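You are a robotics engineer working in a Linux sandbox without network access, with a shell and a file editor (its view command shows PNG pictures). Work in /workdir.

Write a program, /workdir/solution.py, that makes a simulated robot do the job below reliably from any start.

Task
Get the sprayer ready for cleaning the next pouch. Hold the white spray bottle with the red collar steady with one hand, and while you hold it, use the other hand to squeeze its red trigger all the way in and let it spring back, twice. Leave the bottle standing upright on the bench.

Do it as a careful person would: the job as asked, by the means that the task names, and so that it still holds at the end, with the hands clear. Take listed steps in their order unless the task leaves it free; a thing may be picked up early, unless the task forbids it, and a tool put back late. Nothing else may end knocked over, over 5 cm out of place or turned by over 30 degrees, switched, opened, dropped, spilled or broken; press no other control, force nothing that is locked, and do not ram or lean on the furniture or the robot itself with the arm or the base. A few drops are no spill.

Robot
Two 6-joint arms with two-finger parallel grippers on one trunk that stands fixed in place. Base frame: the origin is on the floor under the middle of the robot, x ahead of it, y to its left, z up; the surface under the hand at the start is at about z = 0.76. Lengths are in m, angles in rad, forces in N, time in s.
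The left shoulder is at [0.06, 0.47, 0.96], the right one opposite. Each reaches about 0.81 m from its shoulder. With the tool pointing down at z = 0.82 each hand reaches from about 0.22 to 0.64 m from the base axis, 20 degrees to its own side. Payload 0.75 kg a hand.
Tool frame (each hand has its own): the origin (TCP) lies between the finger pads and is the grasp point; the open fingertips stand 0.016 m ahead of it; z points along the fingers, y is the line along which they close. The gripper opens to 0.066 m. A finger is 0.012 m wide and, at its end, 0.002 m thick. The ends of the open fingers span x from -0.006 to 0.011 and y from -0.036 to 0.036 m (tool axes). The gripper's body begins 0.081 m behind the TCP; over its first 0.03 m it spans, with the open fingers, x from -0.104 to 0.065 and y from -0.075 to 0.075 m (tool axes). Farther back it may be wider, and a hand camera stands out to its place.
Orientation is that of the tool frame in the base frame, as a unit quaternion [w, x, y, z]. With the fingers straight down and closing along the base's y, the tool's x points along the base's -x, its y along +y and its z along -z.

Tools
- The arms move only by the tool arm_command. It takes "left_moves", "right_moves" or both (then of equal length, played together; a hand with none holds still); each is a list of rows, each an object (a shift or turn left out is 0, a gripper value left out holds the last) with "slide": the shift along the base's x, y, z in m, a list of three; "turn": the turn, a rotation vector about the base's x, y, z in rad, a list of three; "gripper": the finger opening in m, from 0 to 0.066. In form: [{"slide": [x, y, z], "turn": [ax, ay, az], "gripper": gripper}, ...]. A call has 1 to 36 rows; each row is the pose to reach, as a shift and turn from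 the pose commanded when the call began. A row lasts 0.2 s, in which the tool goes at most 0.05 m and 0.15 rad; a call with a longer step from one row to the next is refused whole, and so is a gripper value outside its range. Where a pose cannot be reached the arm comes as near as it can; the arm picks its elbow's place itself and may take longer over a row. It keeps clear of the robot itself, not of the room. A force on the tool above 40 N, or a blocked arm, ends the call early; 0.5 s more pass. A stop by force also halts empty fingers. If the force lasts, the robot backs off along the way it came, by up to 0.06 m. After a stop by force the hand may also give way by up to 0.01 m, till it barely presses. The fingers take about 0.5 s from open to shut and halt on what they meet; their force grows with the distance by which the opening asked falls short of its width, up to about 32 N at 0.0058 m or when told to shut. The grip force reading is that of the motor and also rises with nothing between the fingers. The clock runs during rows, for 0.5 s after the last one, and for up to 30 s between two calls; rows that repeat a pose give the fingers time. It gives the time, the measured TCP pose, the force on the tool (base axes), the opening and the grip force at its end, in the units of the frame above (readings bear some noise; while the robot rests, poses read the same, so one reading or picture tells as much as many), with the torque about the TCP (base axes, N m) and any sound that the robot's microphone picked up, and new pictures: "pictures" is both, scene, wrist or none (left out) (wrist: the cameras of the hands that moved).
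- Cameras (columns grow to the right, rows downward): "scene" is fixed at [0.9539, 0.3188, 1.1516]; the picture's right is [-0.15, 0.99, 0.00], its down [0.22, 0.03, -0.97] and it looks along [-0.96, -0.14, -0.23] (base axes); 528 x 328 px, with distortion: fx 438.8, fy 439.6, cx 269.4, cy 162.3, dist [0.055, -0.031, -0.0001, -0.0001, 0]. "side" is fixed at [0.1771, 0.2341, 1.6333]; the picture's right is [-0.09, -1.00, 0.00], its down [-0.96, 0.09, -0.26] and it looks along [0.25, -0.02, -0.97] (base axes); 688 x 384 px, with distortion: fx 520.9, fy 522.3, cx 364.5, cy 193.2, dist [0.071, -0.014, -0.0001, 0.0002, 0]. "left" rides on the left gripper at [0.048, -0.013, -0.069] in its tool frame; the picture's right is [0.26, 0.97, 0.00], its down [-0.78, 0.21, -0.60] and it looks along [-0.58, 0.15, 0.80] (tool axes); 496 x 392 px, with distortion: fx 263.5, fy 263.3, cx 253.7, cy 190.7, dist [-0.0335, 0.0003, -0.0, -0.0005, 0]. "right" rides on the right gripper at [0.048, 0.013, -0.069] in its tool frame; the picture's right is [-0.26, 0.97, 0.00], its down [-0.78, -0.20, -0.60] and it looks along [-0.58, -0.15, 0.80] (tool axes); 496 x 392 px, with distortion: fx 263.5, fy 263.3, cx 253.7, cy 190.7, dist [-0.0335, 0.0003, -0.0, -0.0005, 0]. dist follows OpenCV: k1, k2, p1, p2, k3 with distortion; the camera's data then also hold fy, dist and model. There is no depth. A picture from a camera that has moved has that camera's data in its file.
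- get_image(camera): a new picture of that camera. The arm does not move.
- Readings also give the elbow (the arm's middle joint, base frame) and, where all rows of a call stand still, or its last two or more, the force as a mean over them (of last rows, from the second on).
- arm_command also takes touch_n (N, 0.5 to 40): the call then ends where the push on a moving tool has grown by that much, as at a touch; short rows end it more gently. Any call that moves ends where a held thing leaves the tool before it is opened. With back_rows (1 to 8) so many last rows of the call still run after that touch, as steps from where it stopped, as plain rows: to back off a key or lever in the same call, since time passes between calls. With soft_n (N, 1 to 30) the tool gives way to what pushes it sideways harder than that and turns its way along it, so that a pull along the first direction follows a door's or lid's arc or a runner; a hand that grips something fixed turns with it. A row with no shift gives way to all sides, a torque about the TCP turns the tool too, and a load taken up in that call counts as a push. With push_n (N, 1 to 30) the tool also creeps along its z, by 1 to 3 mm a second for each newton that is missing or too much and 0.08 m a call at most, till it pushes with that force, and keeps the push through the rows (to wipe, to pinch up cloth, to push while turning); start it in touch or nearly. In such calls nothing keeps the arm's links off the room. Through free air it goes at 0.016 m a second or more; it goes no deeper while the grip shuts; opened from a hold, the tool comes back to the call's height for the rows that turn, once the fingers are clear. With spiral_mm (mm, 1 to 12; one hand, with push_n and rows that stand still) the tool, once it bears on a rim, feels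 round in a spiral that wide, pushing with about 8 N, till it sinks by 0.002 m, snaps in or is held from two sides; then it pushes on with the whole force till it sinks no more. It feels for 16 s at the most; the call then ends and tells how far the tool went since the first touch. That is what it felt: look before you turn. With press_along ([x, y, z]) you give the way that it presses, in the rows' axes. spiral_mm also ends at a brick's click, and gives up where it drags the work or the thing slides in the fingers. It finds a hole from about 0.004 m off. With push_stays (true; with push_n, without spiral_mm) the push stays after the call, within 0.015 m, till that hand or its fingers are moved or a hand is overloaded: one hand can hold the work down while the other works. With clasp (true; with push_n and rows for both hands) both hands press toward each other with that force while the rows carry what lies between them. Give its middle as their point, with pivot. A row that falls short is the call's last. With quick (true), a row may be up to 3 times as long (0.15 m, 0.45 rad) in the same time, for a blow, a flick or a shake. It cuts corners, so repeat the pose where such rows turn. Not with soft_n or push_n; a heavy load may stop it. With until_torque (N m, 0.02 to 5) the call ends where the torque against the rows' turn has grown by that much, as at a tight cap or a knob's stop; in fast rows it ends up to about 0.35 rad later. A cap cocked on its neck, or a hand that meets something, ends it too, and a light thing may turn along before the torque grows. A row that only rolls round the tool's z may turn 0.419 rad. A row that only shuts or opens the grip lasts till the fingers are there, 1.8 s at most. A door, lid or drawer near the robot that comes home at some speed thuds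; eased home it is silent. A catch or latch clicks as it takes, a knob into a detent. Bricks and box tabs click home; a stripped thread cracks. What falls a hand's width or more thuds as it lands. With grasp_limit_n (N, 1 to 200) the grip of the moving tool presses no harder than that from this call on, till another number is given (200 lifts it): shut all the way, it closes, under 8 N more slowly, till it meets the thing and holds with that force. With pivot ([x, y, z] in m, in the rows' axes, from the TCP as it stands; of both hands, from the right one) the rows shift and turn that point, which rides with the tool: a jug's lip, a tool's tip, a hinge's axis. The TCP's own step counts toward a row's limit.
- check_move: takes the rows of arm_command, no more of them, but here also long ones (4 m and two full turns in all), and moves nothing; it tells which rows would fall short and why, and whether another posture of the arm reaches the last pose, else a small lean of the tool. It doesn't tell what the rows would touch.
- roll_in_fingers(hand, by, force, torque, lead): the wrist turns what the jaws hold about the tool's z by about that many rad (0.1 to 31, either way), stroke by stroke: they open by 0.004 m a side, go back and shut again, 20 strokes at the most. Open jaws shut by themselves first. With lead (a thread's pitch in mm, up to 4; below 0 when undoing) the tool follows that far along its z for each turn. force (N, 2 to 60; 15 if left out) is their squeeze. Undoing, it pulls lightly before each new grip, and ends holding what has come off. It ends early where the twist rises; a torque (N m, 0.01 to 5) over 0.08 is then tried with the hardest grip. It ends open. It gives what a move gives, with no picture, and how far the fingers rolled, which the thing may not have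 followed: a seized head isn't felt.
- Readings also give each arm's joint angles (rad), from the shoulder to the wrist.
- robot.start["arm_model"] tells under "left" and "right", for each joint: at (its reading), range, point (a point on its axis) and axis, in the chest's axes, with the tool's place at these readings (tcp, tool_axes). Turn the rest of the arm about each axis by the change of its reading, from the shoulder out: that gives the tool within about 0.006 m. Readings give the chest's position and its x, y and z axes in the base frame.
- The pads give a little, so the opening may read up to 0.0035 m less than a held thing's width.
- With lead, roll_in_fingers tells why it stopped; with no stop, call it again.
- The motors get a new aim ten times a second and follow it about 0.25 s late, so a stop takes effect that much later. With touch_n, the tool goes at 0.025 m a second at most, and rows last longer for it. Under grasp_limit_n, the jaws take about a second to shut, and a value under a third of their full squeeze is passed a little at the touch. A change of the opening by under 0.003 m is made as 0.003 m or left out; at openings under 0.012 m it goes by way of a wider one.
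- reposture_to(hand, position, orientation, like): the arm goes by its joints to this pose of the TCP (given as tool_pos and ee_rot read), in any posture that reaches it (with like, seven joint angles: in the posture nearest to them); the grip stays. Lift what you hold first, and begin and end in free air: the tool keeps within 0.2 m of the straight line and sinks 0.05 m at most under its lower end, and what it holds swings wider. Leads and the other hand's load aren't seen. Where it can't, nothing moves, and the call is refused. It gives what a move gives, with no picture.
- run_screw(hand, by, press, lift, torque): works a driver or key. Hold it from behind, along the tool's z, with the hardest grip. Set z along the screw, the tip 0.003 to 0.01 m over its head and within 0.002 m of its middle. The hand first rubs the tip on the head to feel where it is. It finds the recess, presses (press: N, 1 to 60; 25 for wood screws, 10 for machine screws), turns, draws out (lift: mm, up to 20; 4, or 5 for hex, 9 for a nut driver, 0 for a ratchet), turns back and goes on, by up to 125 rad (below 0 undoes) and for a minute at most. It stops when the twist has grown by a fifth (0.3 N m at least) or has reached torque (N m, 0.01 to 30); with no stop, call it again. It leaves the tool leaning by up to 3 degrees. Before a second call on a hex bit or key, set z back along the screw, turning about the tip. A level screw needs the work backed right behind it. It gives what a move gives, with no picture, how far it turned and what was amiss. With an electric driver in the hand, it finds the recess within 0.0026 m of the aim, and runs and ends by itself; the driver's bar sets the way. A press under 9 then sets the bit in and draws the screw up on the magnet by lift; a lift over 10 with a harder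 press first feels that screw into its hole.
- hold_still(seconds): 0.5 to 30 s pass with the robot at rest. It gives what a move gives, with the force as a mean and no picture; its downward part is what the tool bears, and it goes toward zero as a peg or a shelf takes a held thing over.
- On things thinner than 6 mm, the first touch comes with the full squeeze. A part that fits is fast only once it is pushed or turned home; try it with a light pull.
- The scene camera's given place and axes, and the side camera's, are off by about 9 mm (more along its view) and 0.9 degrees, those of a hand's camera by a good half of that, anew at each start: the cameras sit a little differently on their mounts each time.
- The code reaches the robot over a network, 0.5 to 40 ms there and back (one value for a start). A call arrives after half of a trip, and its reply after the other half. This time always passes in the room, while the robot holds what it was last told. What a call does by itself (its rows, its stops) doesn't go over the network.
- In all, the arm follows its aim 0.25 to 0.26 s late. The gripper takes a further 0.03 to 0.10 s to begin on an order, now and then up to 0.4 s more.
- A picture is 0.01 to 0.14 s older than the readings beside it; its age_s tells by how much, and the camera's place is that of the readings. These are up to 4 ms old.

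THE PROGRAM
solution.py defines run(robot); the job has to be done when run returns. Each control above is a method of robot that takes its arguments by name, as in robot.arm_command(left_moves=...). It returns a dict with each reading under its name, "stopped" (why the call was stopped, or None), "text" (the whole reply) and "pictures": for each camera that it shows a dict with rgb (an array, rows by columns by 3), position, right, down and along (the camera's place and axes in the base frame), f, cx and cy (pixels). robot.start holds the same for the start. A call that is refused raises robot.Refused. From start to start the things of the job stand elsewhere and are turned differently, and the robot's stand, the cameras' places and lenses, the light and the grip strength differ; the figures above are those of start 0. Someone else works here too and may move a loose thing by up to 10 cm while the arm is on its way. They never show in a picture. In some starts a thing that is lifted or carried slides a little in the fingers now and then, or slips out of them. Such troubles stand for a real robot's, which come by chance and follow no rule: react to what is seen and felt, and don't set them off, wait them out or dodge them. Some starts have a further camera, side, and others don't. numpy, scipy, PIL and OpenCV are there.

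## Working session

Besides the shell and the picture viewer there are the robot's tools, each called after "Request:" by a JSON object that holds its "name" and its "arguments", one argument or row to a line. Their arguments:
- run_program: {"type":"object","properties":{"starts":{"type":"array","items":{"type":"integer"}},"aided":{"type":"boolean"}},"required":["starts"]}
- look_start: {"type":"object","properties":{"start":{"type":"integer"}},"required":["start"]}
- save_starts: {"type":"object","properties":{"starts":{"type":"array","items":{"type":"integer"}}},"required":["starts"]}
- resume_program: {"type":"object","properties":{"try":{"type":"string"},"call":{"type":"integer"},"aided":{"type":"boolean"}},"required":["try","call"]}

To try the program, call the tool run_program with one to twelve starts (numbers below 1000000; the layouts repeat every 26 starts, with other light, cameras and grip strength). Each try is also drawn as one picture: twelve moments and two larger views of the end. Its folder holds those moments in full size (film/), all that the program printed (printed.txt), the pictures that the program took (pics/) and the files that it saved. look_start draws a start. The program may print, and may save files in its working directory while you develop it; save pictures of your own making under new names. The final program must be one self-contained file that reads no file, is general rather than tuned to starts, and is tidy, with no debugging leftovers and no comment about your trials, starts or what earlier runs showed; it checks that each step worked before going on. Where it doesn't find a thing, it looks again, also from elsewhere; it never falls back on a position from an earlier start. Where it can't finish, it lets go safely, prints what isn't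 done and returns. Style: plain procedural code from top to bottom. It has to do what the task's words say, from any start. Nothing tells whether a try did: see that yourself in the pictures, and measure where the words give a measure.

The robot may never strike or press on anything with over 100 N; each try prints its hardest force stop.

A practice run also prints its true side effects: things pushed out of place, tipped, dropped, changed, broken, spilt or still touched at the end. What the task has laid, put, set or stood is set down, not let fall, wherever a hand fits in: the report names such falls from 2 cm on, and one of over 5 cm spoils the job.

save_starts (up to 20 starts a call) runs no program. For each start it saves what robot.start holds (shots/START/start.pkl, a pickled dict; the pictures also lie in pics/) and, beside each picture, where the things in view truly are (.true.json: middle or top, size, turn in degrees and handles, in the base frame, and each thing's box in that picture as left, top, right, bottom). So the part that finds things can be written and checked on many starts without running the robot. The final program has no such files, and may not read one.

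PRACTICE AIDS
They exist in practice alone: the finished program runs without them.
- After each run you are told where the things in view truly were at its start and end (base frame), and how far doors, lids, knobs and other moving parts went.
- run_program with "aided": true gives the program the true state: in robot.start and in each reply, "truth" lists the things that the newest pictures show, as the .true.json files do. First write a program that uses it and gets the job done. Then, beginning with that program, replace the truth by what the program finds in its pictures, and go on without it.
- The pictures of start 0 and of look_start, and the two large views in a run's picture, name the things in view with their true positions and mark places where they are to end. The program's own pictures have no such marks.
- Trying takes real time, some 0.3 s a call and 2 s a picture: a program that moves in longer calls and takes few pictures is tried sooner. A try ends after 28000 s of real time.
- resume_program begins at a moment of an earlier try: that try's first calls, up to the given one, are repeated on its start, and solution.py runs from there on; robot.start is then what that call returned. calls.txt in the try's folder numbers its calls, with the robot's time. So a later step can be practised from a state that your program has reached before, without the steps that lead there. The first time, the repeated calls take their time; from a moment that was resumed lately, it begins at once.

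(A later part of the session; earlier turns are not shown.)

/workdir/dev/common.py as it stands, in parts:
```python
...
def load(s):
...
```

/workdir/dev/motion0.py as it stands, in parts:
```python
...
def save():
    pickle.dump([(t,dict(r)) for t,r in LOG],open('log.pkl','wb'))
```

```bash
cd /workdir && cat solution.py
```

```text
"""Hold the spray bottle with one hand and pump its trigger twice with the other.

1. Find the bottle. If the hands cannot both get at it, turn and shift it by its head.
2. The right hand holds its body on the bench; the left squeezes and releases the trigger twice.
3. Both hands let go, and the bottle is put back as it stood.

The arms' readings can be centimetres off, so each hand is steered by its own camera: a solid
model of the bottle is fitted to the edges in the picture, relative to the fingers seen there.
A pose is a pair (position, rotation matrix). The bottle's frame has its origin in the middle
of its foot, x along the nozzle and z up.
"""
from itertools import product

import cv2
import numpy as np
from scipy.spatial import ConvexHull
from scipy.spatial.transform import Rotation

BENCH_Z = 0.76
WHITE, RED, BLACK = 1, 2, 3
UP = np.array([0.0, 0.0, 1.0])
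COLLAR = np.array([0.0, 0.0, 0.122])
TRIGGER_PIVOT = np.array([0.0345, 0.0, 0.158])
FAIR_MATCH, GOOD_MATCH, SURE_MATCH = 0.38, 0.56, 0.75


# ---------------------------------------------------------------- poses and shapes

def rotation(vector):
    return Rotation.from_rotvec(vector).as_matrix()


def rotation_vector(matrix):
    return Rotation.from_matrix(matrix).as_rotvec()


def place(pose, points):
    return np.asarray(points) @ pose[1].T + pose[0]


def heading(pose):
    return np.arctan2(pose[1][1, 0], pose[1][0, 0])


def wrapped(angle):
    return (angle + np.pi) % (2 * np.pi) - np.pi


def unit(vectors):
    return vectors / (np.linalg.norm(vectors, axis=-1, keepdims=True) + 1e-12)


def solid(colour, corners_mm):
    """A convex part: its colour, corners and face planes."""
    corners = np.array(corners_mm) / 1000
    return colour, corners, np.unique(ConvexHull(corners).equations.round(6), axis=0)


def lathed(profile):
    """Corners of a round part, from (radius, height) pairs."""
    angles = np.arange(32) * np.pi / 16
    return [(r * np.cos(a), r * np.sin(a), z) for r, z in profile for a in angles]


def lofted(sections, roundness=1.0):
    """Corners of a part that runs along x, from (x, half width, bottom, top) sections."""
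    angles = (np.arange(16) + 0.5) * np.pi / 8
    ring = np.c_[np.cos(angles), np.sin(angles)]
    ring = np.sign(ring) * np.abs(ring) ** roundness
    return [(x, half * c, (low + high + (high - low) * s) / 2)
            for x, half, low, high in sections for c, s in ring]


def blade(levels):
    """Corners of a piece of the trigger, from (height, back, front) levels."""
    return [(x, y, z) for z, back, front in levels for x in (back, front) for y in (-5.7, 5.7)]


def finger(side):
    """Corners of an open finger in the tool frame."""
    levels = [(16, (-1.1, 8.9), (33.1, 34.9)), (-68, (-29.7, 26.7), (40.5, 67.8))]
    return [(x, side * y, z) for z, xs, ys in levels for x in xs for y in ys]


TRIGGER = [
    solid(RED, blade([(150.6, 31.4, 39.5), (134.5, 31.4, 37.8)])),
    solid(RED, blade([(134.5, 31.4, 37.8), (115.5, 40.2, 43.7)])),
]
BOTTLE = TRIGGER + [
    solid(WHITE, lathed([(30, 0), (33.3, 4.7), (33.5, 72), (32.1, 82.7), (27, 93.8), (13.8, 108.4)])),
    solid(WHITE, lathed([(13.8, 108.4), (12.5, 113.3)])),
    solid(RED, lathed([(16.4, 113.3), (16.7, 128), (15.7, 130.6)])),
    solid(WHITE, lathed([(11.6, 130.6), (10.7, 153.1)])),
    solid(WHITE, lofted([(-20.4, 8.1, 153.5, 167.3), (-11.4, 9.7, 150.4, 174.8),
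                         (17.7, 9.4, 152.3, 176.8), (33.1, 9.3, 156.3, 174.3),
                         (39.8, 7.6, 158.7, 171.3)], 0.6)),
    solid(RED, lofted([(40.2, 6.7, 158.6, 172), (52.2, 6.7, 158.6, 172)])),
    solid(WHITE, lofted([(8.4, 5.5, 136.8, 147.8), (21.5, 5.1, 140, 150.2)])),
]
FINGERS = [solid(BLACK, finger(-1)), solid(BLACK, finger(1))]


# ---------------------------------------------------------------- fitting shapes to pictures

def camera_axes(camera):
    return np.array([camera["right"], camera["down"], camera["along"]])


def project(camera, points):
    local = (points - camera["position"]) @ camera_axes(camera).T
    flat = local[..., :2] / np.maximum(local[..., 2:], 0.005)
    r2 = np.minimum((flat ** 2).sum(-1, keepdims=True), 2.5)
    k1, k2 = camera.get("dist", (0, 0))[:2]
    focal = [camera["f"], camera.get("fy", camera["f"])]
    return flat * (1 + k1 * r2 + k2 * r2 ** 2) * focal + [camera["cx"], camera["cy"]]


def sample(image, pixels):
    """Image values at a 2-D array of pixel positions; NaN outside the image."""
    pixels = np.clip(pixels, -9, 9999).astype(np.float32)
    return cv2.remap(image, pixels[..., 0], pixels[..., 1], cv2.INTER_LINEAR,
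                     borderMode=cv2.BORDER_CONSTANT, borderValue=(np.nan,) * 4)


def with_layers(picture):
    """The picture with smoothed layers added: red, green, blue and redness."""
    smooth = cv2.GaussianBlur(np.asarray(picture["rgb"], np.float32), (0, 0), 0.7)
    r, g, b = cv2.split(smooth)
    redness = r - g - 1.5 * np.maximum(g - b, 0) - 0.5 * np.maximum(b - g, 0)
    return dict(picture, layers=np.dstack([smooth, redness]))


def blank_out(camera, parts, border):
    """Hide convex parts, given by their corners, in the picture's layers."""
    covered = np.zeros(camera["layers"].shape[:2], np.uint8)
    for corners in parts:
        cv2.fillConvexPoly(covered, cv2.convexHull(project(camera, corners).round().astype(np.int32)), 1)
    camera["layers"][cv2.dilate(covered, np.ones((2 * border + 1,) * 2)) > 0] = np.nan


def is_red(layers):
    return np.clip((layers[..., 3] / (layers[..., 0] + 15) - 0.2) / 0.15, 0, 1)


def is_grey(layers):
    colour = layers[..., :3]
    return np.clip((colour.min(-1) / (colour.max(-1) + 15) - 0.45) / 0.2, 0, 1)


def outline(model, camera, pose, spacing):
    """Points on the visible borders of a model's parts.

    Gives their places in the model, their pixels, their outward normals in the picture,
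    and the colours inside and outside of the border (0: the room).
    """
    eye = (camera["position"] - pose[0]) @ pose[1]
    points, tangents, parts = [], [], []
    for index, (_, corners, _) in enumerate(model):
        local = (place(pose, corners) - camera["position"]) @ camera_axes(camera).T
        flat = local[:, :2] / np.maximum(local[:, 2:], 0.001)
        hull = cv2.convexHull(flat.astype(np.float32), returnPoints=False).ravel()
        ring = corners[np.r_[hull, hull[0]]]
        sides = np.diff(ring, axis=0)
        run = np.r_[0, np.linalg.norm(np.cross(sides, unit(ring[1:] - eye)), axis=1).cumsum()]
        steps = np.interp(np.arange(spacing / 2, run[-1] - 1e-6, spacing), run, np.arange(len(ring)))
        side = steps.astype(int)
        points.append(ring[side] + sides[side] * (steps - side)[:, None])
        tangents.append(sides[side])
        parts.append(np.full(len(side), index))
    points, tangents, parts = map(np.concatenate, (points, tangents, parts))

    rays = points + 0.0004 * unit(np.cross(tangents, points - eye)) - eye
    nearest = np.full(len(points), np.inf)
    outside = np.zeros(len(points), int)
    for index, (colour, _, planes) in enumerate(model):
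        slope = rays @ planes[:, :3].T + 1e-12
        crossing = -(planes[:, :3] @ eye + planes[:, 3]) / slope
        enter = np.where(slope < 0, crossing, 0).max(1)
        leave = np.where(slope > 0, crossing, np.inf).min(1)
        hit = (enter < leave) & (enter < nearest) & (parts != index)
        nearest[hit], outside[hit] = enter[hit], colour
    inside = np.array([part[0] for part in model])[parts]
    shown = ((nearest - 1) * np.linalg.norm(rays, axis=1) > -0.0008) & (outside != inside)

    pixels = project(camera, place(pose, points))
    along = unit(project(camera, place(pose, points + 0.001 * tangents)) - pixels)
    normals = along[:, ::-1] * [1, -1]
    return [values[shown] for values in (points, pixels, normals, inside, outside)]


def nearest_edges(camera, pixels, normals, inside, outside, reach):
    """For outline points: the way to a fitting edge in pixels, its weight, and what is in view."""
    steps = np.arange(-reach - 3, reach + 3.01, 0.5)
    strip = sample(camera["layers"], pixels[:, None] + steps[:, None] * normals[:, None])
    red = is_red(strip[:, :-12])
    jump = strip[:, 4:-8] - strip[:, 8:-4]
    contrast = np.linalg.norm(jump[..., :3], axis=2) / 1.7
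    score = np.where((inside == RED)[:, None], jump[..., 3] * red,
                     np.where((outside == RED)[:, None], -jump[..., 3], contrast) * (1 - red))
    before, middle, after = score[:, :-2], score[:, 1:-1], score[:, 2:]
    peak = (middle >= before) & (middle > after) & (middle > 5)
    merit = np.where(peak, np.sqrt(np.clip(middle, 0, 80)), 0) * np.exp(-0.5 * (steps[7:-7] / reach) ** 2)
    best = np.arange(len(pixels)), merit.argmax(1)
    fine = 0.25 * (before - after)[best] / np.minimum((before - 2 * middle + after)[best], -1e-6)
    offset = np.where(peak[best], steps[7:-7][best[1]] + fine, 0)
    weight = np.where(peak[best], np.clip(middle[best] / 25, 0, 1), 0)
    return offset, weight, np.isfinite(score[:, score.shape[1] // 2])


def fit(model, camera, pose, centre, tilt_spread, reaches):
    """Pull a model's outline onto the picture's edges.

    Gives the pose and the share of the outline that lies on edges, red borders counting double.
    """
    first_axes = pose[1]
    prior = np.diag(1 / np.square(np.r_[0.03, 0.03, 0.03, tilt_spread]))
    for reach in reaches:
        points, pixels, normals, inside, outside = outline(model, camera, pose, 0.002)
        if len(points) < 40:
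            return pose, 0.0
        offset, weight, in_view = nearest_edges(camera, pixels, normals, inside, outside, reach)
        edges = pixels + offset[:, None] * normals
        for _ in range(4):
            world, pivot = place(pose, points), place(pose, centre)
            pixels = project(camera, world)
            nudged = project(camera, world + 1e-5 * np.eye(3)[:, None])
            slope = ((nudged - pixels) * normals).sum(2).T / 1e-5
            jacobian = np.c_[slope, np.cross(world - pivot, slope)]
            miss = ((edges - pixels) * normals).sum(1)
            trust = weight / (1 + (miss / (0.35 * reach)) ** 2) ** 2 / 4
            drift = np.r_[0, 0, 0, rotation_vector(pose[1] @ first_axes.T)]
            step = np.linalg.solve(jacobian.T @ (jacobian * trust[:, None]) + prior,
                                   jacobian.T @ (trust * miss) - prior @ drift)
            axes = rotation(step[3:]) @ pose[1]
            pose = pivot + step[:3] - axes @ centre, axes
    count = np.where(inside == RED, 2, 1)
    on_edge = np.sqrt(weight) * (np.abs(miss) < 1)
    return pose, (count * on_edge).sum() / max((count * in_view).sum(), 0.4 * count.sum())


def edge_maps(layers):
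    """How well each pixel suits the border of a white or a red part, for 16 outward directions."""
    gx, gy = (cv2.Sobel(layers, cv2.CV_32F, dx, 1 - dx) / 4 for dx in (1, 0))
    square = gx ** 2 + gy ** 2
    contrast, red_contrast = np.sqrt(square[..., :3].mean(2)) + 0.01, np.sqrt(square[..., 3]) + 0.01
    grey = is_grey(layers) * np.clip(layers[..., 1] / 140, 0.4, 1)
    red = is_red(layers)
    maps = {WHITE: [], RED: []}
    for angle in np.arange(16) * np.pi / 8:
        c, s = float(np.cos(angle)), float(np.sin(angle))
        rise = gx * c + gy * s
        inward = round(2 * s), round(2 * c)
        white_border = ((rise[..., :3] ** 2).mean(2) / contrast ** 2) ** 3 * np.minimum(contrast / 30, 1)
        red_border = np.maximum(-rise[..., 3] / red_contrast, 0) ** 3 * np.minimum(red_contrast / 40, 1)
        for colour, border, fill in ((WHITE, white_border, grey), (RED, red_border, red)):
            value = np.nan_to_num(border * np.roll(fill, inward, (0, 1)), nan=0.2)
            maps[colour].append(cv2.GaussianBlur(cv2.dilate(value, np.ones((3, 3))), (0, 0), 0.8))
    return maps


def search(camera, guess, span, turns, depths):
    """The best few bottle poses within `span` across the view, at the given turns and depths."""
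    ray = place(guess, COLLAR) - camera["position"]
    distance, along = np.linalg.norm(ray), unit(ray)
    right = unit(np.cross(camera["down"], along))
    down = np.cross(along, right)
    pixel = 0.0015
    slack = int(span / pixel)
    half = slack + 85
    view = dict(position=camera["position"], right=right, down=down, along=along,
                f=distance / pixel, cx=half, cy=half)
    grid = np.arange(-half, half + 1) * pixel
    plane = camera["position"] + ray + grid[:, None, None] * down + grid[:, None] * right
    maps = edge_maps(sample(camera["layers"], project(camera, plane)))

    found = []
    for turn in turns:
        axes = rotation(turn * UP) @ guess[1]
        for depth in distance * np.asarray(depths):
            pose = camera["position"] + depth * along - axes @ COLLAR, axes
            _, pixels, normals, inside, _ = outline(BOTTLE, view, pose, 0.004)
            ways = np.round(np.arctan2(normals[:, 1], normals[:, 0]) * 8 / np.pi).astype(int) % 16
            total, count = np.zeros((2 * slack + 1,) * 2, np.float32), 20
            for (x, y), way, colour in zip(pixels.round().astype(int), ways, inside):
                if max(abs(x - half), abs(y - half)) <= half - slack:
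                    share = 2 if colour == RED else 1
                    total += share * maps[colour][way][y - slack:y + slack + 1, x - slack:x + slack + 1]
                    count += share
            _, score, _, (x, y) = cv2.minMaxLoc(total)
            aim = unit(ray + pixel * ((x - slack) * right + (y - slack) * down))
            found.append((score / count, (camera["position"] + depth * aim - axes @ COLLAR, axes)))
    found.sort(key=lambda entry: -entry[0])
    return [pose for _, pose in found[:3]]


def best_fit(camera, poses):
    distance = np.linalg.norm(place(poses[0], COLLAR) - camera["position"])
    if distance > 0.35:
        spread, reaches = (0.02, 0.02, 0.3), (3, 3, 2, 2)
    else:
        spread, reaches = (0.04, 0.04, 0.2), (10, 7, 5, 3, 2)
    return max((fit(BOTTLE, camera, pose, COLLAR, spread, reaches) for pose in poses),
               key=lambda result: result[1])


def find_anywhere(camera):
    """Try every place on the bench where red shows above white; gives the best pose and its match."""
    xs, ys = np.arange(0.15, 0.75, 0.004), np.arange(-0.45, 0.55, 0.004)
    feet = np.stack(np.meshgrid(xs, ys, BENCH_Z), -1)[:, :, 0]

    def share(test, height, blur):
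        values = test(sample(camera["layers"], project(camera, feet + height * UP)))
        return cv2.GaussianBlur(np.nan_to_num(values), (0, 0), blur)

    def is_white(layers):
        return is_grey(layers) * np.clip(layers[..., 1] / 200, 0, 1) ** 2

    promise = share(is_red, 0.122, 2) * share(is_white, 0.075, 2) * (0.3 + share(is_white, 0.16, 2))
    best = None, 0.0
    for _ in range(5):
        _, top, _, (column, row) = cv2.minMaxLoc(promise)
        if top < 0.002 or best[1] > SURE_MATCH:
            break
        cv2.circle(promise, (column, row), 12, 0, -1)
        guess = feet[row, column], np.eye(3)
< truncated lines 326-545 >
...era)
    require(match > (GOOD_MATCH if roughly else FAIR_MATCH), f"the {hand} hand has lost sight of the bottle")
    require(roughly or np.linalg.norm(place(pose, COLLAR) - place(guess, COLLAR)) < 0.03, "the bottle has moved")
    job["seen"][hand] = pose
    return camera, pose


def overlook(job, hand, point, radius):
    """Hold the hand high, `radius` from its shoulder, looking down toward a point."""
    azimuth = bearing(hand, point)
    position = SHOULDER[hand] + rotation(azimuth * UP) @ [radius, 0, 0.09]
    if np.linalg.norm(tool_pose(job, hand)[0] - position) > 0.02:
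        swing(job, hand, (position, tool_axes(azimuth, np.radians(78))), WRIST_DOWN)


def park(job, hand, ahead=0.4):
    overlook(job, hand, np.array([ahead, 0, 0]), 0.22)


def spot(job, cameras):
    """The standing bottle's rough pose, or None; takes more cameras until one is sure of it."""
    bottle, best = None, GOOD_MATCH
    for name in cameras:
        pose, match = find_anywhere(hand_view(job, name) if name in HANDS else view(job, name))
        if match > best:
            bottle, best = (np.r_[pose[0][:2], BENCH_Z], rotation(heading(pose) * UP)), match
        if best > SURE_MATCH:
            break
    return bottle


def locate(job):
    """Find the standing bottle with any camera, swivelling the arms between the rounds."""
    for ahead in (0.4, 0.75, 0.2):
        for hand in HANDS:
            park(job, hand, ahead)
        bottle = spot(job, job["fixed cameras"] + HANDS)
        if bottle:
            return bottle
    raise RuntimeError("no standing spray bottle is in sight")


def look_from_above(job, hand, bottle):
    distance = np.linalg.norm((bottle[0] - SHOULDER[hand])[:2])
    overlook(job, hand, bottle[0], np.clip(distance - 0.13, 0.18, 0.5))
    return look(job, hand, roughly=bottle)


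# ---------------------------------------------------------------- reaching for the bottle

SAFE_Z = 1.01
STAND_OFF = 0.09
HEAD_TIPS = np.array([0.002, 0.0, 0.159])
BODY_GRASP = np.array([0.008, 0.0046, 0.082]), tool_axes(np.radians(30), np.radians(17))
TRIGGER_GRASP = np.array([0.0125, -0.008, 0.126]), tool_axes(np.radians(-90), np.radians(15))
WORK_GRASPS = {"right": BODY_GRASP, "left": TRIGGER_GRASP}
WORK_HEADING = np.radians(32)


def grasp_pose(bottle, grasp, back=0.0, up=0.0):
    """The tool's pose for a grasp (fingertips and tool axes in the bottle's frame), or short of it."""
    axes = bottle[1] @ grasp[1]
    return place(bottle, grasp[0]) - axes @ (FINGERTIPS + [0, 0, back]) + up * UP, axes


def reachable(hand, poses, wrist, least_elbow=0.6):
    """Whether the arm can pass through these poses well inside its joints' ranges."""
    joints = np.array([joints_for(hand, pose, wrist) for pose in poses])
    return (np.all(np.abs(joints) >= [0, 0, least_elbow, 0, 0.22, 0])
            and np.all(np.abs(joints) < [2.5, 1.35, 2.65, 2.9, 2.0, 2.9])
            and np.all(np.abs(np.diff(joints, axis=0)) < 1.5))


def approach(job, hand, grasp, stages):
    """Close in by stages (distance left, miss allowed sideways), with a look after every move."""
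    for back, allowed in stages:
        goal = grasp_pose(job["seen"][hand], grasp, back)
        for _ in range(5):
            move(job, hand, goal, step=0.004 + back / 6)
            goal = grasp_pose(look(job, hand)[1], grasp, back)
            miss = np.abs((tool_pose(job, hand)[0] - goal[0]) @ goal[1])
            if np.all(miss < allowed + np.array([0.002, 0, 0.002])):
                break
        else:
            raise RuntimeError(f"the {hand} hand cannot line up with the bottle")


def withdraw(job, hand):
    """Open the hand, draw it straight back from the bottle, raise it and park it."""
    if opening(job, hand) < OPEN - 0.0005:
        require(grip(job, hand, OPEN) > OPEN - 0.002, f"the {hand} hand does not open")
    position, axes = tool_pose(job, hand)
    if position[2] < SAFE_Z - 0.03:
        clear = position - 0.04 * axes[:, 2]
        move(job, hand, (clear, axes), step=0.008)
        inward = 0.05 * unit((SHOULDER[hand] - clear)[:2])
        move(job, hand, (np.r_[clear[:2] + inward, SAFE_Z], axes))
    park(job, hand)


# ---------------------------------------------------------------- turning and shifting the bottle

LIFT = 0.013


def change(bottle, goal):
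    """The shift over the bench and the turn that take the bottle to the goal."""
    return (goal[0] - bottle[0]) * [1, 1, 0], wrapped(heading(goal) - heading(bottle))


def slight(shift, turn):
    return np.linalg.norm(shift) < 0.018 and abs(turn) < 0.12


def carry_plan(hand, bottle, goal):
    """A grasp on the head and equal steps that reach the goal, or else part of the way; or None.

    A well bent elbow comes first: in a stretched arm the joints' friction reads as a large force.
    """
    shift, turn = change(bottle, goal)
    both_ways = turn, turn - np.copysign(2 * np.pi, turn)
    pitches = np.radians([90, 80, 100, 70, 110, 60, 50, 40])
    for part, angles in ((1, both_ways), (0, both_ways), (1, [turn / 2]), (1, [0]), (0.5, [0])):
        for elbow, pitch, angle, azimuth in product((0.85, 0.7, 0.55), pitches, angles, (0, np.pi)):
            grasp = HEAD_TIPS, tool_axes(azimuth, pitch)
            poses = [grasp_pose((bottle[0] + share * part * shift, bottle[1] @ rotation(share * angle * UP)),
                                grasp, back) for share in np.linspace(0, 1, 7) for back in (0, 0.04)]
            if not slight(part * shift, angle) and reachable(hand, poses, WRIST_DOWN, elbow):
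                count = int(max(part * np.linalg.norm(shift) / 0.026, abs(angle) / 0.8)) + 1
                return grasp, part * shift / count, angle / count, count
    return None


def set_down(job, hand):
    """Lower the bottle until the bench stops it, then stop pressing on it."""
    for step in range(9):
        position, axes = tool_pose(job, hand)
        ran = follow(job, hand, between((position, axes), (position - 0.005 * UP, axes), 0.003))
        if step and ran and position[2] - tool_pose(job, hand)[0][2] < 0.002:
            call(job, "arm_command", **{hand + "_moves": [{"slide": [0, 0, 0.006]}]})
            return
    raise RuntimeError("the bottle did not meet the bench")


def carry(job, hand, grasp, shift, turn, count):
    """Take the bottle by the sides of its head and move it step by step, just clear of the bench."""
    move(job, hand, grasp_pose(job["seen"][hand], grasp, 0.04, 0.015))
    look(job, hand)
    approach(job, hand, grasp, [(0.026, 0.005), (0.008, 0.004), (0, 0.002)])
    position, axes = tool_pose(job, hand)
    foot, upright = job["seen"][hand]
    held_foot, held_axes = (foot - position) @ axes, axes.T @ upright
    require(0.012 < grip(job, hand, 0) < 0.026, "the bottle's head is not between the fingers")
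    job["homes"].setdefault(hand, (foot, upright))
    try:
        for step in range(count + 1):
            axes = upright @ rotation(step * turn * UP) @ held_axes.T
            move(job, hand, (foot + step * shift + LIFT * UP - axes @ held_foot, axes), 0.006, 0.008)
            position, axes = tool_pose(job, hand)
            job["seen"][hand] = position + axes @ held_foot, axes @ held_axes
            slide = (look(job, hand)[1][0] - position) @ axes - held_foot
            require(opening(job, hand) > 0.01 and np.linalg.norm(slide) < 0.008, "the bottle has slipped")
    finally:
        if opening(job, hand) > 0.01:
            set_down(job, hand)
    withdraw(job, hand)


def suits(hand, bottle):
    """Whether this hand gets at the bottle, from the robot's side, for its part of the work."""
    poses = [grasp_pose(bottle, WORK_GRASPS[hand], back) for back in (STAND_OFF, 0)]
    return abs(wrapped(heading(bottle) - WORK_HEADING)) < 0.52 and reachable(hand, poses, WRIST_UP)


def suits_both_hands(bottle, margin):
    """Whether both hands get at the bottle with room to spare, clear of the pouches and tools at the back left."""
    offsets = margin * np.array([[1, 0, 0], [-1, 0, 0], [0, 1, 0], [0, -1, 0]])
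    in_work_area = bottle[0] @ [1, 0.6, 0] < 0.49
    return (in_work_area and abs(wrapped(heading(bottle) - WORK_HEADING)) < 0.27
            and all(suits(hand, (bottle[0] + offset, bottle[1])) for offset in offsets for hand in HANDS))


def clearance(obstacles, start, shift):
    """The least distance from the obstacles to a straight way."""
    along = np.clip((obstacles - start) @ unit(shift), 0, np.linalg.norm(shift))
    return np.linalg.norm(obstacles - start - along[:, None] * unit(shift), axis=1).min(initial=1)


def work_pose(hand, bottle, obstacles, margin):
    """The nearest pose that suits both hands and has a free way to it, or None."""
    room = min(0.05, clearance(obstacles, bottle[0], np.zeros(3)) - 0.005)
    shifts = sorted(0.02 * np.array(list(product(range(-8, 6), range(-15, 16), [0]))), key=np.linalg.norm)
    for shift, leeway in product(shifts, (0, -0.14, 0.14)):
        pose = bottle[0] + shift, bottle[1] @ rotation((WORK_HEADING + leeway - heading(bottle)) * UP)
        in_reach = np.linalg.norm((pose[0] - SHOULDER[hand])[:2]) < 0.535
        off_edge = shift[0] >= 0 or pose[0][0] > 0.38
        if in_reach and off_edge and suits_both_hands(pose, margin) and clearance(obstacles, bottle[0], shift) > room:
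            return pose
    return None


def present(job, bottle, margin):
    """Turn and, if need be, shift the bottle so that both hands get at it."""
    for hand in sorted(HANDS, key=lambda name: np.linalg.norm(bottle[0] - SHOULDER[name])):
        camera, seen = look_from_above(job, hand, bottle)
        goal = work_pose(hand, seen, find_obstacles(camera, seen), margin)
        if goal and slight(*change(seen, goal)):
            return
        plan = goal and carry_plan(hand, seen, goal)
        if plan:
            carry(job, hand, *plan)
            return
        park(job, hand)
    raise RuntimeError("neither hand can bring the bottle to a free place that suits both")


def put_back(job):
    """Undo the carrying with the hands that did it, and see that the bottle stands."""
    for _ in range(5):
        bottle = locate(job)
        if not job["homes"]:
            return
        hand, home = list(job["homes"].items())[-1]
        seen = look_from_above(job, hand, bottle)[1]
        if slight(*change(seen, home)):
            del job["homes"][hand]
        else:
            plan = carry_plan(hand, seen, home)
            require(plan, "the bottle's place is out of reach")
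            carry(job, hand, *plan)
    raise RuntimeError("the bottle is not yet back in its place")


# ---------------------------------------------------------------- holding and squeezing

STROKES = 2


def face_bottle(job, hand, bottle):
    """Turn the hand level, see where the bottle is by now, and come down a hand's width from it."""
    position, axes = grasp_pose(bottle, WORK_GRASPS[hand], STAND_OFF)
    swing(job, hand, (np.r_[position[:2], SAFE_Z], axes), WRIST_UP)
    bottle = (spot(job, job["fixed cameras"]) or bottle)[0], bottle[1]
    require(all(suits(either, bottle) for either in HANDS), "the bottle has moved")
    position, axes = grasp_pose(bottle, WORK_GRASPS[hand], STAND_OFF, 0.01)
    move(job, hand, (np.r_[position[:2], SAFE_Z], axes))
    move(job, hand, (position, axes))
    require(suits(hand, look(job, hand, roughly=bottle)[1]), f"the bottle stands badly for the {hand} hand")
    return bottle


def hold(job):
    """Grip the bottle's body with the right hand; gives the width held."""
    approach(job, "right", BODY_GRASP, [(0.075, 0.008), (0.05, 0.004), (0.028, 0.0018), (0.012, 0.0018), (0, 0.002)])
    width = grip(job, "right", 0.05)
    miss = tool_pose(job, "right")[0] - grasp_pose(look(job, "right")[1], BODY_GRASP)[0]
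    require(0.058 < width < OPEN - 0.0005 and np.linalg.norm(miss) < 0.008, "the right hand has no firm hold")
    return width


def squeeze(job, held_width):
    """One stroke: pinch trigger and collar together, then open. It counts if two of three signs agree."""
    width = grip(job, "left", 0.03)
    clicked = "click" in job["now"]["text"]
    require(abs(opening(job, "right") - held_width) < 0.003, "the right hand has lost its hold")
    signs = [clicked, 0.043 < width < 0.05, trigger_angle(*look(job, "left")) >= 18]
    require(sum(signs) >= 2, "the trigger did not go all the way in")
    job["strokes"] += 1
    grip(job, "left", OPEN)
    require(trigger_angle(*look(job, "left")) <= 4, "the trigger did not spring back")


def hold_and_pump(job):
    """Stand the bottle right, hold it and make the strokes; after a trouble the arms get more room."""
    bottle, margin = locate(job), 0.03 + 0.01 * min(len(job["troubles"]), 4)
    if job["troubles"] or not suits_both_hands(bottle, margin):
        present(job, bottle, margin)
        bottle = locate(job)
    require(all(suits(hand, bottle) for hand in HANDS), "the bottle stands badly for two hands")
    bottle = face_bottle(job, "right", bottle)
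    held_width = hold(job)
    face_bottle(job, "left", bottle)
    approach(job, "left", TRIGGER_GRASP, [(0.07, 0.008), (0.04, 0.004), (0.022, 0.002), (0, 0.0025)])
    while job["strokes"] < STROKES:
        squeeze(job, held_width)


# ---------------------------------------------------------------- the job

def attempt(job, step, *arguments):
    """Run a step and tell whether it worked; notes the reason if not."""
    try:
        step(job, *arguments)
    except (RuntimeError, job["robot"].Refused) as trouble:
        job["troubles"].append(str(trouble))
        return False
    return True


def persist(job, step):
    """Try a step several times; both hands let go and withdraw after every try."""
    for _ in range(6):
        worked = attempt(job, step)
        clear = [attempt(job, withdraw, hand) or attempt(job, withdraw, hand) for hand in HANDS]
        if worked or not all(clear):
            return worked and all(clear)
    return False


def run(robot):
    job = {
        "robot": robot,
        "now": dict(robot.start),                           # the latest readings
        "fixed cameras": tuple(name for name in ("side", "scene") if name in robot.start["pictures"]),
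        "mount": {hand: {"match": -1} for hand in HANDS},   # how each hand's camera sits
        "way": {hand: SAGGED for hand in HANDS},            # the way each joint last went
        "seen": {},                                         # where each hand last saw the bottle
        "homes": {},                                        # where each hand first picked it up
        "strokes": 0,
        "troubles": [],
    }
    for hand in HANDS:
        calibrate(job, hand, with_layers(robot.start["pictures"][hand]))

    if not persist(job, hold_and_pump):
        print(f"Not done: {job['strokes']} of {STROKES} strokes made; {job['troubles'][-1]}.")
    if not persist(job, put_back):
        print(f"Not done: leaving the bottle upright in its place; {job['troubles'][-1]}.")
```

```bash
cd /workdir && sed -n 324,548p solution.py
```

```text
        cv2.circle(promise, (column, row), 12, 0, -1)
        guess = feet[row, column], np.eye(3)
        depths = [1.0] if np.linalg.norm(guess[0] - camera["position"]) > 0.6 else [0.86, 1.0, 1.16]
        poses = search(camera, guess, 0.04, np.arange(18) * np.pi / 9, depths)
        best = max(best, best_fit(camera, poses), key=lambda result: result[1])
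    return best


def find_fingers(camera, tool):
    """The tool's pose as its own camera shows it, from the open fingers, and the match."""
    points, pixels, normals = outline(FINGERS, camera, tool, 0.002)[:3]
    near_tip = points[:, 2] > -0.02
    points, normals = place(tool, points[near_tip]), normals[near_tip]
    light = cv2.GaussianBlur(np.log(camera["layers"][..., :3].mean(2) + 10), (0, 0), 1.6)
    slope = np.dstack(np.gradient(light)[::-1])
    slope /= np.linalg.norm(slope, axis=2, keepdims=True) + 0.02
    across, deep = np.linspace(-0.011, 0.011, 21), np.linspace(-0.021, 0.021, 29)
    shifts = np.stack(np.meshgrid(across, across, deep), -1).reshape(-1, 3) @ camera_axes(camera)
    seen = np.nan_to_num(sample(slope, project(camera, points + shifts[:, None])))
    score = (np.maximum((seen * normals).sum(2), 0) ** 2).sum(1)
    start = tool[0] + shifts[score.argmax()], tool[1]
    return fit(FINGERS, camera, start, np.zeros(3), (0.005,) * 3, (5, 3, 2))


def find_obstacles(camera, bottle):
    """Spots around the bottle whose hue is not the bench's: other things, and the floor beyond the edge."""
    blank_out(camera, [place(bottle, corners) for _, corners, _ in BOTTLE], 5)
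    steps = np.arange(-0.3, 0.3, 0.005)
    offsets = np.stack(np.meshgrid(steps, steps, 0), -1)[:, :, 0]
    light = np.log(sample(camera["layers"], project(camera, bottle[0] + offsets))[..., :3] + 10)
    hue = light - light.mean(2, keepdims=True)
    bench = np.nanmedian(hue[np.linalg.norm(offsets, axis=2) < 0.08], axis=0)
    odd = (np.linalg.norm(hue - bench, axis=2) > 0.2).astype(np.uint8)
    return bottle[0] + offsets[cv2.morphologyEx(odd, cv2.MORPH_OPEN, np.ones((3, 3))) > 0]


def trigger_angle(camera, bottle):
    """How many degrees the trigger is pressed in, from a close view of its side."""
    def match(degrees):
        turn = rotation([0, np.radians(degrees), 0])
        pose = place(bottle, TRIGGER_PIVOT - turn @ TRIGGER_PIVOT), bottle[1] @ turn
        offset, weight, in_view = nearest_edges(camera, *outline(TRIGGER, camera, pose, 0.001)[1:], 4)
        return (weight * np.exp(-offset ** 2 / 8)).sum() / max(in_view.sum(), 20)

    return max(range(-4, 27, 2), key=match)


# ---------------------------------------------------------------- the arms

HANDS = ("left", "right")
SHOULDER = {"left": np.array([0.06, 0.47, 0.96]), "right": np.array([0.06, -0.47, 0.96])}
UPPER_ARM, FOREARM, HAND_LENGTH = 0.3058, 0.3, 0.2
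ELBOW_OFFSET = 0.196
OPEN = 0.066
FINGERTIPS = np.array([0.004, 0.0, 0.016])
WRIST_DOWN, WRIST_UP = 1, -1
SAGGED = np.array([0, 1, 1, 0, 1, 0])  # the way the joints go as the arm settles under its own weight


def tool_axes(azimuth, pitch):
    """Fingers pointing toward `azimuth`, `pitch` below the level."""
    return rotation(azimuth * UP) @ rotation([0, np.pi / 2 + pitch, 0])


def bearing(hand, point):
    offset = point - SHOULDER[hand]
    return np.arctan2(offset[1], offset[0])


def joints_for(hand, pose, wrist):
    """Waist, shoulder, elbow, forearm roll, wrist bend and hand roll; all 0 for an upright arm."""
    centre = pose[0] - HAND_LENGTH * pose[1][:, 2] - SHOULDER[hand]
    waist = np.arctan2(centre[1], centre[0])
    elbow = np.arccos(np.clip((centre @ centre - UPPER_ARM ** 2 - FOREARM ** 2)
                              / (2 * UPPER_ARM * FOREARM), -1, 1))
    shoulder = (np.arctan2(np.hypot(*centre[:2]), centre[2])
                - np.arctan2(FOREARM * np.sin(elbow), UPPER_ARM + FOREARM * np.cos(elbow)))
    rest = (rotation(waist * UP) @ rotation([0, shoulder + elbow, 0])).T @ pose[1]
    return np.array([waist, shoulder, elbow,
                     np.arctan2(wrist * rest[1, 2], wrist * rest[0, 2]),
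                     wrist * np.arccos(np.clip(rest[2, 2], -1, 1)),
                     np.arctan2(wrist * rest[2, 1], -wrist * rest[2, 0])])


def pose_for(hand, joints):
    upper = rotation(joints[0] * UP) @ rotation([0, joints[1], 0])
    fore = upper @ rotation([0, joints[2], 0])
    axes = fore @ Rotation.from_euler("ZYZ", joints[3:]).as_matrix()
    return SHOULDER[hand] + (UPPER_ARM * upper + FOREARM * fore + HAND_LENGTH * axes) @ UP, axes


def friction_lead(joints, way):
    """How far each joint's command must lead it, for the way it last went (1, -1 or 0: unknown)."""
    reach = UPPER_ARM * np.sin(joints[1]) + FOREARM * np.sin(joints[1] + joints[2])
    rising = np.array([0.0025, -0.005, 0.003, 0.003, 0.002, 0.003])
    falling = np.array([-0.0025, -0.015 - 0.068 * reach, -0.011, -0.003, -0.006, -0.003])
    return (rising + falling + way * (rising - falling)) / 2


def tool_pose(job, hand):
    quaternion = np.roll(job["now"][hand + "_ee_rot"], -1)
    return np.array(job["now"][hand + "_tool_pos"]), Rotation.from_quat(quaternion).as_matrix()


def wrist_side(job, hand):
    return WRIST_DOWN if job["now"][hand + "_joint angles"][5] > 0 else WRIST_UP


def opening(job, hand):
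    return job["now"][hand + "_grip_width"]


def require(condition, complaint):
    if not condition:
        raise RuntimeError(complaint)


def call(job, control, **arguments):
    reply = getattr(job["robot"], control)(**arguments)
    job["now"].update(reply)
    return reply


def between(start, goal, step):
    """Poses along the straight way from `start` to `goal`, without `start`."""
    shift, turn = goal[0] - start[0], rotation_vector(goal[1] @ start[1].T)
    count = int(max(np.linalg.norm(shift) / step, np.linalg.norm(turn) / 0.09)) + 1
    return [(start[0] + share * shift, rotation(share * turn) @ start[1])
            for share in np.arange(1, count + 1) / count]


def follow(job, hand, path):
    """Run the tool through some poses, leading each joint by its friction. False if it was stopped."""
    for first in range(0, len(path), 16):
        wrist, way = wrist_side(job, hand), job["way"][hand]
        joints = joints_for(hand, tool_pose(job, hand), wrist)
        origin = pose_for(hand, joints + friction_lead(joints, way))
        aims = []
        for pose in path[first:first + 16]:
            previous, joints = joints, joints_for(hand, pose, wrist)
            turning = (np.abs(joints - previous) > 0.0015) & (np.sign(joints - previous) != way)
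            if turning.any():
                way = np.where(turning, np.sign(joints - previous), way)
                aims.append(pose_for(hand, previous + friction_lead(previous, way)))
            aims.append(pose_for(hand, joints + friction_lead(joints, way)))
        rows = [{"slide": (position - origin[0]).tolist(),
                 "turn": rotation_vector(axes @ origin[1].T).tolist()}
                for position, axes in aims + aims[-1:]]
        stopped = call(job, "arm_command", **{hand + "_moves": rows})["stopped"]
        job["way"][hand] = SAGGED if stopped else way
        if stopped:
            return False
    return True


def move(job, hand, goal, tolerance=0.01, step=0.025):
    """Go straight to a pose and correct what the soft joints leave."""
    for _ in range(3):
        require(follow(job, hand, between(tool_pose(job, hand), goal, step)), f"the {hand} arm was stopped")
        miss = np.linalg.norm(tool_pose(job, hand)[0] - goal[0])
        if miss < tolerance:
            break
    require(miss < 0.025, f"the {hand} arm fell short")


def swing(job, hand, goal, wrist):
    """Go to a pose in free air by the joints, which lets the wrist bend over to its other side."""
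    before = joints_for(hand, tool_pose(job, hand), wrist_side(job, hand))
    joints = joints_for(hand, goal, wrist)
    mirror = 1 if hand == "right" else -1
    like = np.insert(joints * [mirror, 1, 1, mirror, 1, mirror]
                     + [0, -ELBOW_OFFSET, ELBOW_OFFSET, 0, 0, 0], 2, 0)
    quaternion = np.roll(Rotation.from_matrix(goal[1]).as_quat(), 1)
    call(job, "reposture_to", hand=hand, position=goal[0].tolist(),
         orientation=quaternion.tolist(), like=like.tolist())
    job["way"][hand] = np.sign(joints - before)
    require(np.linalg.norm(tool_pose(job, hand)[0] - goal[0]) < 0.045, f"the {hand} arm fell short")


def grip(job, hand, width):
    """Open or shut the fingers and wait for them; gives the opening reached."""
    call(job, "arm_command", **{hand + "_moves": [{"gripper": width}] * 5})
    return opening(job, hand)


# ---------------------------------------------------------------- looking

def calibrate(job, hand, camera):
    """Keep the best measure so far of how the hand's camera sits relative to its fingers."""
    if opening(job, hand) < OPEN - 0.001 or job["mount"][hand]["match"] > 0.9:
        return
    (position, axes), match = find_fingers(camera, tool_pose(job, hand))
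    if match > job["mount"][hand]["match"]:
        job["mount"][hand] = dict(position=(camera["position"] - position) @ axes,
                                  axes=camera_axes(camera) @ axes, match=match)


def view(job, name):
    return with_layers(call(job, "get_image", camera=name)["pictures"][name])


def hand_view(job, hand):
    """A new picture from a hand, its place corrected and its own fingers blanked out."""
    camera = view(job, hand)
    calibrate(job, hand, camera)
    tool, mount = tool_pose(job, hand), job["mount"][hand]
    camera["position"] = place(tool, mount["position"])
    camera["right"], camera["down"], camera["along"] = mount["axes"] @ tool[1].T
    shut = [0, (OPEN - opening(job, hand)) / 2, 0]
    blank_out(camera, [place(tool, corners - np.sign(corners) * shut) for _, corners, _ in FINGERS], 2)
    return camera


def look(job, hand, roughly=None):
    """Update where this hand sees the bottle: where it last saw it, or around a rough pose."""
    camera, guess = hand_view(job, hand), roughly or job["seen"][hand]
    pose, match = best_fit(camera, [guess])
    if roughly or match < SURE_MATCH:
        others = search(camera, guess, 0.07, [-0.15, 0, 0.15], np.geomspace(0.72, 1.35, 13))
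        pose, match = best_fit(camera, [guess] + others)
    if roughly and match < GOOD_MATCH:
        pose, match = find_anywhere(camera)
    require(match > (GOOD_MATCH if roughly else FAIR_MATCH), f"the {hand} hand has lost sight of the bottle")
    require(roughly or np.linalg.norm(place(pose, COLLAR) - place(guess, COLLAR)) < 0.03, "the bottle has moved")
    job["seen"][hand] = pose
```

View /workdir/runs/017_start104/film.png

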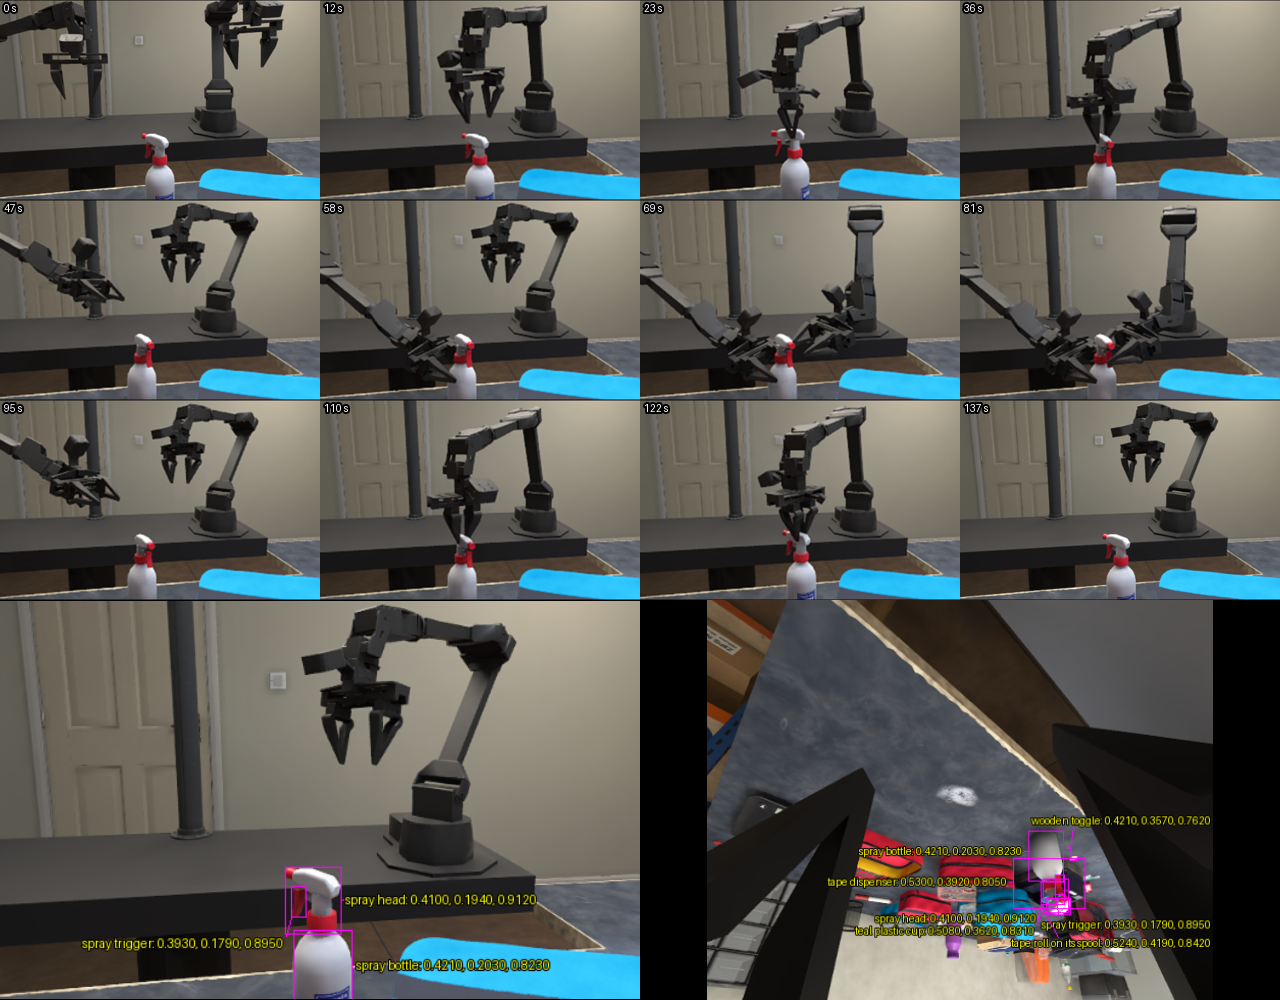

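```bash
cd /workdir && cat runs/017_start104/calls.txt | sed -n 60,130p; ls runs/017_start104/pics | grep png | tail -25; cat runs/017_start104/pics/082_left.json
```

```text
60 67.7 s arm_command
61 67.7 s get_image
62 69.2 s arm_command
63 69.3 s get_image
64 70.6 s arm_command
65 70.7 s get_image
66 72.6 s arm_command
67 72.7 s get_image
68 74.4 s arm_command
69 74.4 s get_image
70 76.5 s arm_command
71 76.5 s get_image
72 78.5 s arm_command
73 78.5 s get_image
74 81.0 s arm_command
75 81.0 s get_image
76 83.6 s arm_command
77 85.6 s arm_command
78 88.9 s reposture_to
79 90.5 s arm_command
80 92.6 s arm_command
81 95.0 s arm_command
82 97.5 s reposture_to
83 97.5 s get_image
84 98.9 s reposture_to
85 98.9 s get_image
86 103.0 s arm_command
87 103.0 s get_image
88 104.8 s arm_command
89 104.8 s get_image
90 106.8 s arm_command
91 106.8 s get_image
92 107.7 s arm_command
93 107.8 s get_image
94 109.7 s arm_command
95 111.0 s arm_command
96 111.1 s get_image
97 113.7 s arm_command
98 113.8 s get_image
99 116.3 s arm_command
100 116.3 s get_image
101 118.7 s arm_command
102 118.7 s get_image
103 121.1 s arm_command
104 121.1 s get_image
105 122.5 s arm_command
106 123.6 s arm_command
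107 124.7 s arm_command
108 125.8 s arm_command
109 126.6 s arm_command
110 128.3 s arm_command
111 130.4 s arm_command
112 131.9 s arm_command
113 134.0 s reposture_to
114 134.0 s get_image
115 135.3 s reposture_to
116 135.3 s get_image
117 136.7 s reposture_to
118 136.8 s get_image
064_right.png
067_side.png
070_left.png
072_left.png
075_left.png
077_left.png
079_left.png
082_left.png
084_left.png
086_left.png
089_left.png
099_side.png
101_left.png
104_left.png
106_left.png
108_left.png
110_left.png
114_left.png
116_left.png
119_left.png
121_left.png
123_left.png
135_side.png
137_left.png
139_side.png
{"position": [0.3795, 0.2465, 0.8699], "right": [0.8328, 0.4767, -0.2814], "down": [0.0429, 0.4512, 0.8914], "along": [0.5519, -0.7544, 0.3553], "f": 263.5, "cx": 253.7, "cy": 190.7, "fy": 263.3, "dist": [-0.0335, 0.0003, -0.0, -0.0005, 0], "model": "radial", "age_s": 0.089}
```

```bash
cd /workdir && cat > dev/sheet.py <<'EOF'
import sys, glob, json, os, numpy as np
from PIL import Image, ImageDraw
dirs = sorted(glob.glob(sys.argv[1]))
lo, hi = int(sys.argv[3]), int(sys.argv[4])
dirs = dirs[lo:hi]
W,H=248,196
sheet = Image.new("RGB",(W*6,H*len(dirs)))
for r,d in enumerate(dirs):
    lefts=[f for f in sorted(glob.glob(d+"/pics/*_left.json")) if json.load(open(f))["along"][2]>0.1]
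    rights=[f for f in sorted(glob.glob(d+"/pics/*_right.json")) if json.load(open(f))["along"][2]>0.1]
    for c,f in enumerate(rights[-1:]+lefts[-5:]):
        im=Image.open(f[:-4]+"png").convert("RGB").resize((W,H))
        ImageDraw.Draw(im).text((2,2),os.path.basename(d)[4:]+" "+os.path.basename(f)[:-5],fill=(255,255,0))
        sheet.paste(im,(c*W,r*H))
sheet.save(sys.argv[2])
EOF
python3 dev/sheet.py 'runs/017_*' dev/sheet17a.png 0 6; python3 dev/sheet.py 'runs/017_*' dev/sheet17b.png 6 12
```

```text
(no output)
```

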